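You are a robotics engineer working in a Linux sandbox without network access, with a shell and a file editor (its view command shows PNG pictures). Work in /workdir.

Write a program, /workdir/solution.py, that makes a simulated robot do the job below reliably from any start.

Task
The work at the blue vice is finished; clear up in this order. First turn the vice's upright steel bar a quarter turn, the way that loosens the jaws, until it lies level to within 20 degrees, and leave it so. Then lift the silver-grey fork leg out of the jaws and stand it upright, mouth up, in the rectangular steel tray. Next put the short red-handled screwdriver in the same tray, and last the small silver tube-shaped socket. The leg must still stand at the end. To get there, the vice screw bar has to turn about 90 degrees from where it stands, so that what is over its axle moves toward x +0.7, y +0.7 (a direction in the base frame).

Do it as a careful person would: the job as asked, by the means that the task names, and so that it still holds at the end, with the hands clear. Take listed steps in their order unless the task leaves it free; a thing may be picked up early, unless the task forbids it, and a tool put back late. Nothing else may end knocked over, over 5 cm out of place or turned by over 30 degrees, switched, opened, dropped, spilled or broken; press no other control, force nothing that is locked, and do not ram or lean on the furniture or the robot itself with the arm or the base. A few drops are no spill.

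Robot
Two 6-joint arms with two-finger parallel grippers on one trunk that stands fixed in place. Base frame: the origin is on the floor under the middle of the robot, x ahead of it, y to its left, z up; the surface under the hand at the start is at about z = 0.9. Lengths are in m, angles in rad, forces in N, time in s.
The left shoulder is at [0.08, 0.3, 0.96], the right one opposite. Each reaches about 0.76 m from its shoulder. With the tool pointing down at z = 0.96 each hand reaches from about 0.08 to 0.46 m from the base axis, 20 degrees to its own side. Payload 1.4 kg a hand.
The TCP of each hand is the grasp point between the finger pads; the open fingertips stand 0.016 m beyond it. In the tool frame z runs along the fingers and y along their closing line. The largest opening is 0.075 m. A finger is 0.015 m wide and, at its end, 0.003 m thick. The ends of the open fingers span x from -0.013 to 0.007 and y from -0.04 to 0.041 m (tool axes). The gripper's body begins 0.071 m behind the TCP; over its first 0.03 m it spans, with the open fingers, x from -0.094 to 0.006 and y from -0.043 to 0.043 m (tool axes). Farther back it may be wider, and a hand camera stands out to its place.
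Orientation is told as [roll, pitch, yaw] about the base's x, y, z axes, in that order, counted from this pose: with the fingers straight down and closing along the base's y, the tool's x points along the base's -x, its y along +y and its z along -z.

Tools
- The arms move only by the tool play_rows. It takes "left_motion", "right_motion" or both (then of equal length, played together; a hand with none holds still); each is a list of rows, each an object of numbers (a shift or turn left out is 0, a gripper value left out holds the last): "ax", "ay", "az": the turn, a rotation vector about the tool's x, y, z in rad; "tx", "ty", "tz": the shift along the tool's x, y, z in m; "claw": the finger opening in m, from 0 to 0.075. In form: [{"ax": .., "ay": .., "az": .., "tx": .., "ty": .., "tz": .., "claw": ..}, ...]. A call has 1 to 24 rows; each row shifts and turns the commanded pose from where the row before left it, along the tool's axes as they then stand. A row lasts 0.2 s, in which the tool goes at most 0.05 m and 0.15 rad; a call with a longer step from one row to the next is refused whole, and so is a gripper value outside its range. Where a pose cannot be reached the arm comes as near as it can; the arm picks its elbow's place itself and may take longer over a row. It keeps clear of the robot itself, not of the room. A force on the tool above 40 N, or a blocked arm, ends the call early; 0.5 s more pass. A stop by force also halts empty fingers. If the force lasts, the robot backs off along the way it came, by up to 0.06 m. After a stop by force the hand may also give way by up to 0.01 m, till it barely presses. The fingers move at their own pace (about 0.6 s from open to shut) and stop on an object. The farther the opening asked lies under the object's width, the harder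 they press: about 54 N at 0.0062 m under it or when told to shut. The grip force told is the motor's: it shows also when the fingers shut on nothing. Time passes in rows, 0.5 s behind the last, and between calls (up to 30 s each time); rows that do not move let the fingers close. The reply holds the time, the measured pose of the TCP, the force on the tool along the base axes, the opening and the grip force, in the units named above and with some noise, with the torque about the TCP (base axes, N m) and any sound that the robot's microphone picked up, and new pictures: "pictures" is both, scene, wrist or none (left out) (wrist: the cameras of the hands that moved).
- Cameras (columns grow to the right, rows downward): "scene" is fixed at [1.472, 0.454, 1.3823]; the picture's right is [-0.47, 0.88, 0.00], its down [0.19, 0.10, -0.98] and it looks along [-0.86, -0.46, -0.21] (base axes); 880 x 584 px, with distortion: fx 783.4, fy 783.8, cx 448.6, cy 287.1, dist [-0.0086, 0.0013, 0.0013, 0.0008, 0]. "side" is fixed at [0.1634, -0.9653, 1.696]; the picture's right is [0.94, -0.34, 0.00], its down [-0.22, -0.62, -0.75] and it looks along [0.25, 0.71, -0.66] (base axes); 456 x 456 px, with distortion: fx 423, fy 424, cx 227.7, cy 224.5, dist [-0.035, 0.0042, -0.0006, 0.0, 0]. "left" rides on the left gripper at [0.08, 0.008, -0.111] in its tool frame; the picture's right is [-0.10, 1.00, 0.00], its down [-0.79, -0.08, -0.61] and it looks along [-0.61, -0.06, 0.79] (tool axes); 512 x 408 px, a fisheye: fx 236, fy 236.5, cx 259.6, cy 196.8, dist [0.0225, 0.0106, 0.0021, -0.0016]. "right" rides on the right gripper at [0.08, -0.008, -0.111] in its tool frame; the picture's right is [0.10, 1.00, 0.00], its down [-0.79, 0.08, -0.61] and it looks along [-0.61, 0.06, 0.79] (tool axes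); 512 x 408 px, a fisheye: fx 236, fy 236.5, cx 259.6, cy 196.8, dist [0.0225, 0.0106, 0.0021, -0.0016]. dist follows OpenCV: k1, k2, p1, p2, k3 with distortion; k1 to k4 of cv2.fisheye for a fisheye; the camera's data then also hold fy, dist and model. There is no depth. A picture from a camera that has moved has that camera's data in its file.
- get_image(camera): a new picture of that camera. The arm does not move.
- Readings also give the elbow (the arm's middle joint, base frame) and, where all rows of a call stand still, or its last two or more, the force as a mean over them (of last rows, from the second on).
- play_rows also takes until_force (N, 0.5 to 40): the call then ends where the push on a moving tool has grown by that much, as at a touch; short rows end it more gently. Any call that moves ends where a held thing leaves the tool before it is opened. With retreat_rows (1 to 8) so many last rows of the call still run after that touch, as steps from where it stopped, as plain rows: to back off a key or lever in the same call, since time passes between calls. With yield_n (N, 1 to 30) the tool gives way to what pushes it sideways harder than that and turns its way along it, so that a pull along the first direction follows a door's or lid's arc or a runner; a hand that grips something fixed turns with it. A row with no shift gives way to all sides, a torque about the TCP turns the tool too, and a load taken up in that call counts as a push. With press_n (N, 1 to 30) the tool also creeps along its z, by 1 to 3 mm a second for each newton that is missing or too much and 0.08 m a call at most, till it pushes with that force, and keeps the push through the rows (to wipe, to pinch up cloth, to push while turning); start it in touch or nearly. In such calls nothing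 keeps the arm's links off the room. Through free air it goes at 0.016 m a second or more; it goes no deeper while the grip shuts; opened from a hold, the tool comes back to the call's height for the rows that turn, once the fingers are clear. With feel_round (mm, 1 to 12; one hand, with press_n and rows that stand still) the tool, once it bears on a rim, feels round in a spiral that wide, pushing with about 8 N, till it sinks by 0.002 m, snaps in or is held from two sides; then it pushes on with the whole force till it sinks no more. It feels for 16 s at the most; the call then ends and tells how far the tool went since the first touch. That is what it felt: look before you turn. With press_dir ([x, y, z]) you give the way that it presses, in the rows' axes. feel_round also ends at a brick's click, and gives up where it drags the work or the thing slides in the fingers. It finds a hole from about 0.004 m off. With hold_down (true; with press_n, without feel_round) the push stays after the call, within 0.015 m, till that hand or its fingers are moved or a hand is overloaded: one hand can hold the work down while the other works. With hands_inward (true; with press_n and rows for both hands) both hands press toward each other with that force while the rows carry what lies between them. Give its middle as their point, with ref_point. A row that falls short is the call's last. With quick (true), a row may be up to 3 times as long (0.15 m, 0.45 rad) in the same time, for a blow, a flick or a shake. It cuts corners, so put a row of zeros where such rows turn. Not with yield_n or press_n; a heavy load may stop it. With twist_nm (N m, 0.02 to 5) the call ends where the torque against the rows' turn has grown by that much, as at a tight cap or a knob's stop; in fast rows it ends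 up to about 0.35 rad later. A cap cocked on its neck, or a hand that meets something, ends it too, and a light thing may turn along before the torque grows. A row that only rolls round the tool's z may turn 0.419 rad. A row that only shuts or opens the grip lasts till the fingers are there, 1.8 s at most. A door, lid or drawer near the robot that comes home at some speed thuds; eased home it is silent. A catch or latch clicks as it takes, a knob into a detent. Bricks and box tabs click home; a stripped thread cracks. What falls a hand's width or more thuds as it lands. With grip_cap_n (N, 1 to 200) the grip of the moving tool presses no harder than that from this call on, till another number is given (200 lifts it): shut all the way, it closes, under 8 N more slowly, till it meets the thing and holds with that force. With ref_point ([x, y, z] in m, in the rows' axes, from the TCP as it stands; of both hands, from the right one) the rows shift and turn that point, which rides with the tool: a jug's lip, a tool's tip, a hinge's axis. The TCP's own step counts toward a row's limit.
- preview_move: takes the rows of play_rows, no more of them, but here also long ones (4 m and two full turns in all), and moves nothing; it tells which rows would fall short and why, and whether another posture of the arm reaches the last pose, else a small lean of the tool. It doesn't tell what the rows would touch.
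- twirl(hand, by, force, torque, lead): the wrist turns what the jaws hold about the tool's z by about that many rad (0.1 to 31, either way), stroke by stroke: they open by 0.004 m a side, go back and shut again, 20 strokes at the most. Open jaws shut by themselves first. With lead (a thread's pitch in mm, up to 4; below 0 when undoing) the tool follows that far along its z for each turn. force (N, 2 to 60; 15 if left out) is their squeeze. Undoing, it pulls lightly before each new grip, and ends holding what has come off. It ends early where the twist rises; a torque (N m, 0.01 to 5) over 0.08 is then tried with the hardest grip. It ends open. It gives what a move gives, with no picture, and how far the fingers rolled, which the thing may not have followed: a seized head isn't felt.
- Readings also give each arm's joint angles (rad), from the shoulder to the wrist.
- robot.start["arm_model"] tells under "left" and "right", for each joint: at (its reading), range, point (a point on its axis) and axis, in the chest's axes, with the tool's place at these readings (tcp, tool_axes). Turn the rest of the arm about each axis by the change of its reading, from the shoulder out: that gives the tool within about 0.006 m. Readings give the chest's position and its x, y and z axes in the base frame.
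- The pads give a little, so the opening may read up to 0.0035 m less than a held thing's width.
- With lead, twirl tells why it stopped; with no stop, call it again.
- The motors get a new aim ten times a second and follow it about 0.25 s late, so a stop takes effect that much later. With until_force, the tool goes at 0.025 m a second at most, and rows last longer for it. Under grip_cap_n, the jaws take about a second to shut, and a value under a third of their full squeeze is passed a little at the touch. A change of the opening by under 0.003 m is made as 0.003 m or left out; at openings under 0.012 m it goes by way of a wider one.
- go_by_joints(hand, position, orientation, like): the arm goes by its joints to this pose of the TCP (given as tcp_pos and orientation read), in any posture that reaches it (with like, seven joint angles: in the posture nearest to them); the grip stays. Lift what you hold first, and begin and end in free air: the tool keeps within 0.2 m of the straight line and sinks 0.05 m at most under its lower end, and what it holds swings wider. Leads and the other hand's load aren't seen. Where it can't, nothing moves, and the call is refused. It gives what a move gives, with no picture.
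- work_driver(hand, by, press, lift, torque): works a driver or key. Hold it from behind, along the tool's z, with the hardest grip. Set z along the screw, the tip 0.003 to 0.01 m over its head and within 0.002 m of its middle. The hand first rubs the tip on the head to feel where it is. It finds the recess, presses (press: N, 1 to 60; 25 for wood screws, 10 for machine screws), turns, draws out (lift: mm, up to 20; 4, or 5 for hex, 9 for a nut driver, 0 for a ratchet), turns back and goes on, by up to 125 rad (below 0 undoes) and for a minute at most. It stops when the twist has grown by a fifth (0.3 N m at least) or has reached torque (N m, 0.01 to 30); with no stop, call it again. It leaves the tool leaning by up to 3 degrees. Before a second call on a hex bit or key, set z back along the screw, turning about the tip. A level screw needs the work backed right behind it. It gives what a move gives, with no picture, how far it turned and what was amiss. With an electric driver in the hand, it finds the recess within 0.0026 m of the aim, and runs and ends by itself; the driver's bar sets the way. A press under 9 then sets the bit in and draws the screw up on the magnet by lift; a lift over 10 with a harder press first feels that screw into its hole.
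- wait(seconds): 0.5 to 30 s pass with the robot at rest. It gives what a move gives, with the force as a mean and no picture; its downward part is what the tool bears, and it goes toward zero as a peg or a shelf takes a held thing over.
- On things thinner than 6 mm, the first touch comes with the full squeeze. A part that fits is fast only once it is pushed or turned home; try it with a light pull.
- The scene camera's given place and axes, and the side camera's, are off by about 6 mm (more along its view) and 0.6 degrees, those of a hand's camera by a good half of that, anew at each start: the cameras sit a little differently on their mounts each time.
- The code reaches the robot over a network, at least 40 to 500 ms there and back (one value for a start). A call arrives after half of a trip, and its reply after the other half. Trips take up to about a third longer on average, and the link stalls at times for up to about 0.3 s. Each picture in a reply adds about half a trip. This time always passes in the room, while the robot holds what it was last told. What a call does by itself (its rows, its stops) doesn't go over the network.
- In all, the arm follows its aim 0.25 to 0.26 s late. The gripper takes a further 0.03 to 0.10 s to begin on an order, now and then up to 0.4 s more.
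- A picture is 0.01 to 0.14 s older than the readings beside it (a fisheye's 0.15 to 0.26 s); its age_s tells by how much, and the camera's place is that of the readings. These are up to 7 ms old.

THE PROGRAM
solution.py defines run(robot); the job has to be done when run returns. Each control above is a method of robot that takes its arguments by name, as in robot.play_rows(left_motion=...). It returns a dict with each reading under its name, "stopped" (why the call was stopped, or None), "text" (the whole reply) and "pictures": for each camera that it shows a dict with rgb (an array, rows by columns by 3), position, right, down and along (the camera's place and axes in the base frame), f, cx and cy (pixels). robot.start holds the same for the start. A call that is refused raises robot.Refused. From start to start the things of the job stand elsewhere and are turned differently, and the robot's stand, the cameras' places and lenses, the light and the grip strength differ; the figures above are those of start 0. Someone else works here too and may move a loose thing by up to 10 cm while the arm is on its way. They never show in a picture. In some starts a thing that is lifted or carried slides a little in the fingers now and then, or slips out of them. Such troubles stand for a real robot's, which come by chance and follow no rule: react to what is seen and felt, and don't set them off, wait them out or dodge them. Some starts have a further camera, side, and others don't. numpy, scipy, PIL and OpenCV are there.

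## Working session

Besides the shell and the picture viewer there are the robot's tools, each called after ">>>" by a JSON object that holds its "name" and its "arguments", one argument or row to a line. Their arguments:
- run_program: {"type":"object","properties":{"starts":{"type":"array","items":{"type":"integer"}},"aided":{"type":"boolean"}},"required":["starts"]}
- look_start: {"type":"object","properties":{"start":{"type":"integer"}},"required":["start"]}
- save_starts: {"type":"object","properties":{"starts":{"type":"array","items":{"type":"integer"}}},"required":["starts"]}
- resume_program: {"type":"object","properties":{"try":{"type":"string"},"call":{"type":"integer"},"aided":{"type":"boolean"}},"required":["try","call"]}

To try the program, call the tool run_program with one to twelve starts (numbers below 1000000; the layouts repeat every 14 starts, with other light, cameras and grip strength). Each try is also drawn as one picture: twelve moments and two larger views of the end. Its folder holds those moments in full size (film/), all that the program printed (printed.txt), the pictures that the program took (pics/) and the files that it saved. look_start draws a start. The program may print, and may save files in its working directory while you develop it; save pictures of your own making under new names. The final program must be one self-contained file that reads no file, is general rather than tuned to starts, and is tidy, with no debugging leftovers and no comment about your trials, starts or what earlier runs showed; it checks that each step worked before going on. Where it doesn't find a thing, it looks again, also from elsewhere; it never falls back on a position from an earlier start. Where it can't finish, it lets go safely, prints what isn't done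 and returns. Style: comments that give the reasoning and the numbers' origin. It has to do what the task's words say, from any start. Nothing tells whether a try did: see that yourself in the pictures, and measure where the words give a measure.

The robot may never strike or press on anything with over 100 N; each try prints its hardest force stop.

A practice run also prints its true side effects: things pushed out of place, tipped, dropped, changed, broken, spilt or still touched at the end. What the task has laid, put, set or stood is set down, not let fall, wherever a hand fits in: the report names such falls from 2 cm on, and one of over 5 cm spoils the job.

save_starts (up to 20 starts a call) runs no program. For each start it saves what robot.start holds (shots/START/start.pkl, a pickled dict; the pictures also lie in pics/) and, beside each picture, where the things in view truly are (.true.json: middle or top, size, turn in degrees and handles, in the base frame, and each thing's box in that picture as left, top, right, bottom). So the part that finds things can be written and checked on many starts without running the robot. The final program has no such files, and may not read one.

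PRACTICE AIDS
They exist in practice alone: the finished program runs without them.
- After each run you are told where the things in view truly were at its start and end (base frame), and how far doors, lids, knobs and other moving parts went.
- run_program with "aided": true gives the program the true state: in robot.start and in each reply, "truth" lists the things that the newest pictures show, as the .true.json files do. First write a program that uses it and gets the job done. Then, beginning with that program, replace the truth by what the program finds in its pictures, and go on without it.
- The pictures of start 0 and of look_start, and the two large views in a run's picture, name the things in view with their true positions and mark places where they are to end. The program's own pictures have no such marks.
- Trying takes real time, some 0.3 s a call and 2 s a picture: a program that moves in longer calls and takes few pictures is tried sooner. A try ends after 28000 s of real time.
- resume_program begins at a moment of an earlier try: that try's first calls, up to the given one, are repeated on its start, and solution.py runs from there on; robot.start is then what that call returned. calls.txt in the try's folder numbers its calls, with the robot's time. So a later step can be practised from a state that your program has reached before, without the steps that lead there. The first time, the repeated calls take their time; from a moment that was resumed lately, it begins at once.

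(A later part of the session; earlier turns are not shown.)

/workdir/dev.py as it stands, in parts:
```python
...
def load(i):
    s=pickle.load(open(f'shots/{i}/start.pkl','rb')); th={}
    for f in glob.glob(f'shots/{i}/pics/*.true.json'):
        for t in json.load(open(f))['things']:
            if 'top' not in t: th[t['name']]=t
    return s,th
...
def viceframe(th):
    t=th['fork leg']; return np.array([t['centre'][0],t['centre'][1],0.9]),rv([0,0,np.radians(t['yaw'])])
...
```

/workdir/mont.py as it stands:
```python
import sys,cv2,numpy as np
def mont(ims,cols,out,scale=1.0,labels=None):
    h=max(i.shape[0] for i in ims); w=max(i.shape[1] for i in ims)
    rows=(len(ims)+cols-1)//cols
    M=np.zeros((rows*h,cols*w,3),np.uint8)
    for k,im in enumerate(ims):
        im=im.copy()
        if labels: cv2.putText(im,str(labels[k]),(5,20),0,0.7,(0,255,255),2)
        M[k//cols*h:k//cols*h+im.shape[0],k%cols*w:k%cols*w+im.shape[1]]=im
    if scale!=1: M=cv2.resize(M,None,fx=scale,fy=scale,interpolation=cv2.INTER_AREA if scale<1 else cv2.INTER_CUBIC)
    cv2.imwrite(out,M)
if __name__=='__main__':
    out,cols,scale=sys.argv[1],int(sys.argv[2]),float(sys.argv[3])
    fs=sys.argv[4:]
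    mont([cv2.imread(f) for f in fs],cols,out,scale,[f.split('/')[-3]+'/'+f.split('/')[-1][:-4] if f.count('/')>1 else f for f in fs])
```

```bash
cd /workdir && cat > lay.py <<'E'
from dev import *
for i in range(20):
    s,th=load(i);o,R=viceframe(th)
    f=lambda n:(np.array(th[n]['centre'][:2]).round(3).tolist(),round(th[n]['yaw']))
    g=lambda n:((np.array(th[n]['centre'])-o)@R)[:2].round(3).tolist()
    print(i,'leg',f('fork leg'),'tray',f('small steel tray'),g('small steel tray'),'drv',f('red screwdriver'),'sock',f('16 mm socket')[0],'L',np.round(s['left_tcp_pos'],2),'R',np.round(s['right_tcp_pos'],2))
s,th=load(1)
for n,t in th.items(): print(n,{k:v for k,v in t.items() if k not in('name','box')})
print(s['arm_model']['left'])
E
python lay.py; cat errfit2.py
```

```text
0 leg ([0.566, -0.114], -45) tray ([0.518, -0.366], 83) [0.144, -0.212] drv ([0.394, -0.617], -89) sock [0.31, -0.533] L [0.31 0.3  1.03] R [ 0.24 -0.46  1.03]
1 leg ([0.481, 0.27], 0) tray ([0.64, 0.041], 75) [0.159, -0.229] drv ([0.674, -0.192], -13) sock [0.62, -0.381] L [0.38 0.41 0.89] R [ 0.4  -0.3   0.88]
2 leg ([0.496, -0.114], -45) tray ([0.486, -0.392], 28) [0.19, -0.204] drv ([0.319, -0.563], -19) sock [0.163, -0.694] L [0.31 0.3  1.03] R [ 0.24 -0.46  1.03]
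3 leg ([0.531, 0.22], 0) tray ([0.683, -0.034], 172) [0.152, -0.254] drv ([0.694, -0.403], -67) sock [0.668, -0.238] L [0.3  0.3  0.89] R [ 0.4  -0.3   0.88]
4 leg ([0.481, 0.27], 0) tray ([0.662, 0.03], -107) [0.181, -0.24] drv ([0.557, -0.359], -50) sock [0.559, -0.233] L [0.38 0.41 0.89] R [ 0.4  -0.3   0.88]
5 leg ([0.481, 0.27], 0) tray ([0.611, 0.041], -80) [0.13, -0.229] drv ([0.605, -0.307], 165) sock [0.518, -0.316] L [0.38 0.41 0.89] R [ 0.4  -0.3   0.88]
6 leg ([0.481, 0.27], 0) tray ([0.625, 0.085], -81) [0.144, -0.185] drv ([0.623, -0.208], 136) sock [0.54, -0.272] L [0.38 0.41 0.89] R [ 0.4  -0.3   0.88]
7 leg ([0.481, 0.27], 0) tray ([0.624, 0.043], 73) [0.143, -0.227] drv ([0.642, -0.218], 140) sock [0.525, -0.402] L [0.38 0.41 0.89] R [ 0.4  -0.3   0.88]
8 leg ([0.531, 0.22], 0) tray ([0.683, 0.017], -86) [0.152, -0.203] drv ([0.716, -0.257], 5) sock [0.677, -0.415] L [0.3  0.3  0.88] R [ 0.4  -0.3   0.88]
9 leg ([0.431, 0.27], 0) tray ([0.55, 0.001], 93) [0.119, -0.269] drv ([0.629, -0.224], 33) sock [0.479, -0.231] L [0.38 0.41 0.89] R [ 0.3  -0.3   0.88]
10 leg ([0.431, 0.27], 0) tray ([0.555, 0.054], 5) [0.124, -0.216] drv ([0.639, -0.34], -46) sock [0.517, -0.183] L [0.38 0.41 0.89] R [ 0.4  -0.3   0.89]
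11 leg ([0.431, 0.27], 0) tray ([0.61, 0.065], 18) [0.179, -0.205] drv ([0.581, -0.223], -46) sock [0.574, -0.413] L [0.38 0.41 0.89] R [ 0.4  -0.3   0.89]
12 leg ([0.531, 0.27], 0) tray ([0.701, -0.038], 6) [0.17, -0.308] drv ([0.667, -0.275], 107) sock [0.649, -0.403] L [0.3  0.3  0.89] R [ 0.4  -0.3   0.88]
13 leg ([0.481, 0.27], 0) tray ([0.647, 0.049], 72) [0.166, -0.221] drv ([0.665, -0.255], 34) sock [0.553, -0.339] L [0.38 0.41 0.89] R [ 0.4  -0.3   0.88]
14 leg ([0.566, -0.114], -45) tray ([0.518, -0.366], 83) [0.144, -0.212] drv ([0.394, -0.617], -89) sock [0.31, -0.533] L [0.31 0.3  1.03] R [ 0.24 -0.46  1.03]
15 leg ([0.481, 0.27], 0) tray ([0.64, 0.041], 75) [0.159, -0.229] drv ([0.674, -0.192], -13) sock [0.62, -0.381] L [0.38 0.41 0.89] R [ 0.4  -0.3   0.88]
16 leg ([0.496, -0.114], -45) tray ([0.486, -0.392], 28) [0.19, -0.204] drv ([0.319, -0.563], -19) sock [0.163, -0.694] L [0.31 0.3  1.03] R [ 0.24 -0.46  1.03]
17 leg ([0.531, 0.22], 0) tray ([0.683, -0.034], 172) [0.152, -0.254] drv ([0.694, -0.403], -67) sock [0.668, -0.238] L [0.3  0.3  0.89] R [ 0.4  -0.3   0.88]
18 leg ([0.481, 0.27], 0) tray ([0.662, 0.03], -107) [0.181, -0.24] drv ([0.557, -0.359], -50) sock [0.559, -0.233] L [0.38 0.41 0.89] R [ 0.4  -0.3   0.88]
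19 leg ([0.481, 0.27], 0) tray ([0.611, 0.041], -80) [0.13, -0.229] drv ([0.605, -0.307], 165) sock [0.518, -0.316] L [0.38 0.41 0.89] R [ 0.4  -0.3   0.88]
vice screw bar {'centre': [0.389, 0.27, 0.946], 'handles': [[0.387, 0.27, 0.946]], 'moves': 'turns', 'axis': [-1.0, 0.0, 0.0], 'pivot': [0.405, 0.27, 0.946], 'now': 2250.0, 'shut_open': [0.0, 200.0]}
fork leg {'centre': [0.481, 0.27, 1.124], 'size': [0.049, 0.088, 0.324], 'yaw': 0.0, 'tilt': 0, 'foot_top_z': [0.962, 1.286]}
red screwdriver {'centre': [0.674, -0.192, 0.912], 'size': [0.11, 0.024, 0.024], 'yaw': -13.0, 'tilt': 0, 'foot_top_z': [0.9, 0.924]}
small steel tray {'centre': [0.64, 0.041, 0.916], 'size': [0.205, 0.281, 0.033], 'yaw': 75.0, 'tilt': 0, 'foot_top_z': [0.9, 0.933]}
16 mm socket {'centre': [0.62, -0.381, 0.916], 'size': [0.023, 0.023, 0.032], 'yaw': 118.0, 'tilt': 0, 'foot_top_z': [0.9, 0.932]}
vice jaw {'centre': [0.464, 0.27, 0.97], 'moves': 'slides', 'axis': [-1.0, 0.0, 0.0], 'now': 0.0375, 'shut_open': [0.0, 0.08]}
oil bottle cap {'centre': [0.46, 0.68, 0.935], 'size': [0.035, 0.034, 0.016], 'yaw': -20.0, 'tilt': 0, 'foot_top_z': [0.927, 0.943]}
fork oil bottle {'centre': [0.46, 0.68, 0.845], 'size': [0.07, 0.07, 0.19], 'yaw': -20.0, 'tilt': 0, 'foot_top_z': [0.75, 0.94]}
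new oil seal {'centre': [0.12, 0.63, 0.755], 'size': [0.036, 0.036, 0.01], 'yaw': 0.0, 'tilt': 0, 'foot_top_z': [0.75, 0.759]}
open grease tub {'centre': [0.58, 0.68, 0.768], 'size': [0.08, 0.08, 0.035], 'yaw': 0.0, 'tilt': 0, 'foot_top_z': [0.75, 0.785]}
dust seal {'centre': [0.12, 0.69, 0.756], 'size': [0.043, 0.043, 0.013], 'yaw': 0.0, 'tilt': 0, 'foot_top_z': [0.75, 0.763]}
fork cap bolt {'centre': [0.17, 0.745, 0.761], 'size': [0.027, 0.023, 0.022], 'yaw': 0.0, 'tilt': 0, 'foot_top_z': [0.75, 0.772]}
left workbench drawer {'centre': [0.695, -0.021, 0.778], 'handles': [[0.513, -0.021, 0.798]], 'moves': 'slides', 'axis': [-1.0, 0.0, 0.0], 'now': 0.0, 'shut_open': [0.0, 0.415]}
{'at': [-0.29723, 0.45204, 0.0, 1.64166, 1.03742, 1.56556, -0.29618], 'range': [[-2.58309, 3.01942], [-1.53589, 2.05949], [0.0, 0.0], [0.03491, 3.05433], [-1.53589, 1.53589], [0.03491, 3.10669], [-2.05949, 2.05949]], 'point': [[0.06, 0.3, -0.0409], [0.0791, 0.3058, 0.0], [0.0791, 0.3058, 0.0], [0.1894, 0.3396, 0.2375], [0.421, 0.4106, 0.1671], [0.4595, 0.4224, 0.0935], [0.4221, 0.4108, 0.0578]], 'axis': [[0.0, 0.0, -1.0], [-0.293, 0.9561, 0.0], [0.0, 0.0, 0.0], [-0.293, 0.9561, 0.0], [-0.293, 0.9561, 0.0], [0.9561, 0.2929, 0.0105], [-0.0116, 0.0019, 0.9999]], 'slides': [False, False, False, False, False, False, False], 'tcp': [0.3796, 0.4105, -0.0737], 'tool_axes': [[-0.9999, -0.0011, -0.0116], [-0.0011, 1.0, -0.002], [0.0116, -0.0019, -0.9999]]}
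from fit0 import *
D=dataset();p,O=pickle.load(open('tmp/opt.pkl','rb'))
for d,o in zip(D,O): d.update(o)
def sk(v): return np.array([[0,-v[2],v[1]],[v[2],0,-v[0]],[-v[1],v[0],0]])
G={}
for i in (1,3,0,9,12,6):
  for side in('left','right'):
    A=[];prev=None
    for d in D[40:]:
        if d['start']==i and d['cam']==side:
            r=d['read'];q=np.array(r[side+'_joint angles'])[J];k=Kin(d['st'],side);c=Cam(d['pic'])
            pt,R,P,Ax=k.fk(q,True);Jm=np.r_[np.cross(Ax,c.p-P).T,Ax.T]
            F=np.array(r[side+'_force']);M=np.array(r[side+'_moment']);tau=np.cross(Ax,pt-P)@F+Ax@M
            mv=np.sign(q-prev) if prev is not None else np.zeros(6);prev=q
            if d['c'] is not None and d['q']>0.72 and d['nt']>40:
                com=[(P[1]+P[2])/2,(P[2]+P[3])/2,P[4],P[5]+R[:,2]*0.02];ms=[1.5,1.0,0.5,1.0];first=[1,2,3,5]
                g=np.array([sum(m*np.cross(x-P[j],[0,0,-9.8])@Ax[j] for x,m,f in zip(com,ms,first) if f>=j) for j in range(6)])
                A.append(dict(e=d['c'],C=d['C']+np.diag([.001]*3+[.002]*3)**2,J=Jm,R=R,q=q,g=g,mv=mv,tau=tau,nv=d['nv']))
    G[i,side]=A
def design(a,kind):
    cols=[a['J'],np.kron(np.eye(2),a['R'])];sg=[0.025]*6+[.003]*3+[.005]*3
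    if 'g' in kind: cols.append(a['J']*a['g']);sg+=[.003,.003,.003,.01,.01,.03]
    if 's' in kind: cols.append(a['J']*np.tanh(a['g']/0.03));sg+=[.01]*6
    if 'm' in kind: cols.append(a['J']*a['mv']);sg+=[.01]*6
    if 'q' in kind: cols.append(a['J']*(a['q']-[0,.3,1.4,.6,1.57,0]));sg+=[.03]*6
    if 'e' in kind: cols+= [a['J']*np.sin(a['q']),a['J']*np.cos(a['q'])];sg+=[.02]*12
    return np.concatenate(cols,1),np.array(sg)
if __name__=='__main__':
  for kind in('','g','s','m','q','e','gs','gq','gsq','gsmq'):
    res=[]
    for key,A in G.items():
        for j in range(len(A)):
            H=np.diag(1/design(A[0],kind)[1]**2);b=0
            for m,a in enumerate(A):
                if m!=j: X=design(a,kind)[0];W=np.linalg.inv(a['C']);H=H+X.T@W@X;b=b+X.T@W@a['e']
            if A[j]['nv']>100:
                e=A[j]['e']-design(A[j],kind)[0]@np.linalg.solve(H,b);res.append(np.r_[e[:3]*1000,np.degrees(e[3:]@A[j]['R'])])
    print(kind.ljust(5),(1.48*np.median(np.abs(res),0)).round(2),np.std(res,0).round(2),len(res))
  for key in [(3,'left'),(3,'right'),(1,'left'),(12,'left')]:
    print(key)
    for a in G[key]:
        if a['nv']>100: print(np.degrees(np.linalg.solve(a['J'],a['e'])).round(1),a['q'].round(1),a['g'][3:].round(2),a['mv'])
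```

```bash
cd /workdir && python mont.py tmp/a.png 2 1.0 shots/1/pics/*scene.png shots/3/pics/*scene.png shots/5/pics/*scene.png shots/12/pics/*scene.png; ls shots/1/pics
```

```text
000_left.json
000_left.png
000_left.true.json
000_right.json
000_right.png
000_right.true.json
000_scene.json
000_scene.png
000_scene.true.json
000_side.json
000_side.png
000_side.true.json
```

View /workdir/tmp/a.png

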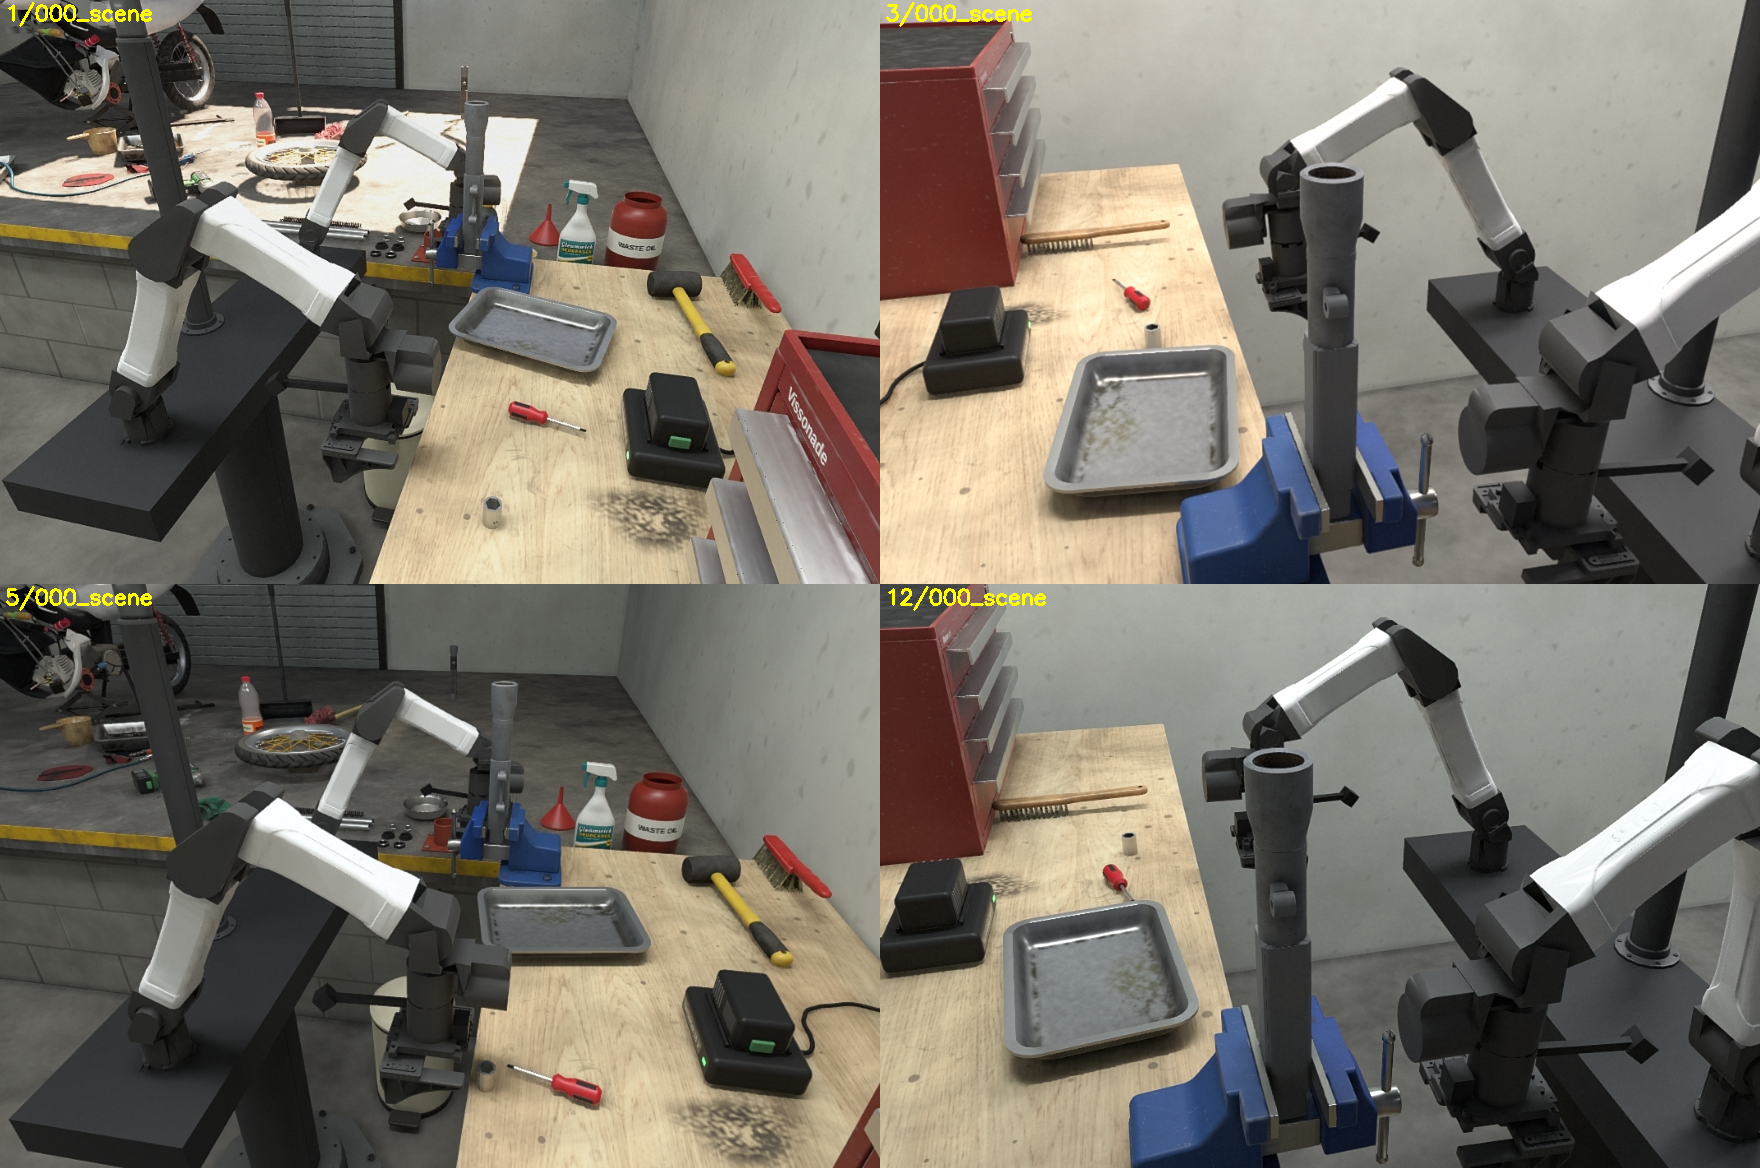

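```bash
cd /workdir && ls runs/002_start1/pics | grep png | tr '\n' ' '; cat exp1.py | tail -22; python - <<'E'
from dev import *
st,L=pickle.load(open('runs/002_start1/log.pkl','rb'))
print([(i,l['cam'],l['tag']) for i,l in enumerate(L)])
E
```

```text
000_left.png 000_right.png 000_scene.png 000_side.png 031_right.png 034_right.png 037_right.png 041_right.png 044_right.png 048_right.png 051_right.png 055_right.png 061_left.png 064_left.png 068_left.png 071_left.png 074_left.png 075_scene.png     for s in('left','right'):
        r=mv(s,cmd[s][0]+[-0.03,0,0.13],cmd[s][1],'up')
        print(r['text'])
        for i in range(3): mv(s,*cmd[s],'zero')
        for i in range(4): mv(s,cmd[s][0]+[0.002,0,0],cmd[s][1],'x2')
        for i in range(4): mv(s,cmd[s][0]+[0,0,0.002],cmd[s][1],'z2')
    s='right'
    for p,h,t in [([0.40,-0.3,1.1],0,30),([0.45,-0.3,1.15],0,45),([0.5,-0.3,1.1],0,45),([0.5,-0.3,1.1],0,60),([0.55,-0.3,1.0],0,45),([0.45,-0.1,1.1],30,45),([0.55,-0.05,1.05],30,45),([0.4,0.0,1.1],50,70)]:
        mv(s,p,toolR(d(h),d(t)),'look');
        r=robot.wait(seconds=0.5);show(s,r,'wait')
        r=robot.get_image(camera=s);LOG.append(('img',s,r,cmd[s]))
    print(r['text'],r.keys())
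    mv(s,[0.4,-0.3,1.1],toolR(0,d(45)),'back')
    s='left'
    mv(s,[0.28,0.4,1.05],toolR(d(15),d(0)),'l')
    for p,h,t in [([0.28,0.3,1.1],0,35),([0.3,0.28,1.05],0,45),([0.33,0.27,1.15],0,60),([0.33,0.27,1.15],0,90),([0.39,0.27,1.15],0,90)]:
        mv(s,p,toolR(d(h),d(t)),'look');
        r=robot.wait(seconds=0.5);show(s,r,'wait')
        r=robot.get_image(camera=s);LOG.append(('img',s,r,cmd[s]))
    r=robot.get_image(camera='scene');LOG.append(('img','scene',r,cmd[s]))
    print(robot.preview_move(left_motion=[dict(tz=0.5)])['text'])
    pickle.dump(LOG,open('log.pkl','wb'))Traceback (most recent call last):
  File "<stdin>", line 2, in <module>
ValueError: too many values to unpack (expected 2)
```

```bash
cd /workdir && python - <<'E'
from dev import *
a=cv2.imread('runs/002_start1/pics/075_scene.png');b=cv2.imread('runs/002_start1/pics/055_right.png');c=cv2.imread('runs/002_start1/pics/074_left.png');d=cv2.imread('runs/002_start1/pics/044_right.png')
g=lambda im:(255*(im/255.)**0.6).astype(np.uint8)
mont([g(cv2.resize(x,None,fx=1.7,fy=1.7,interpolation=cv2.INTER_CUBIC)) for x in (a[:408,150:662],b,c,d)],2,'tmp/a.png')
E
```

```text
(no output)
```

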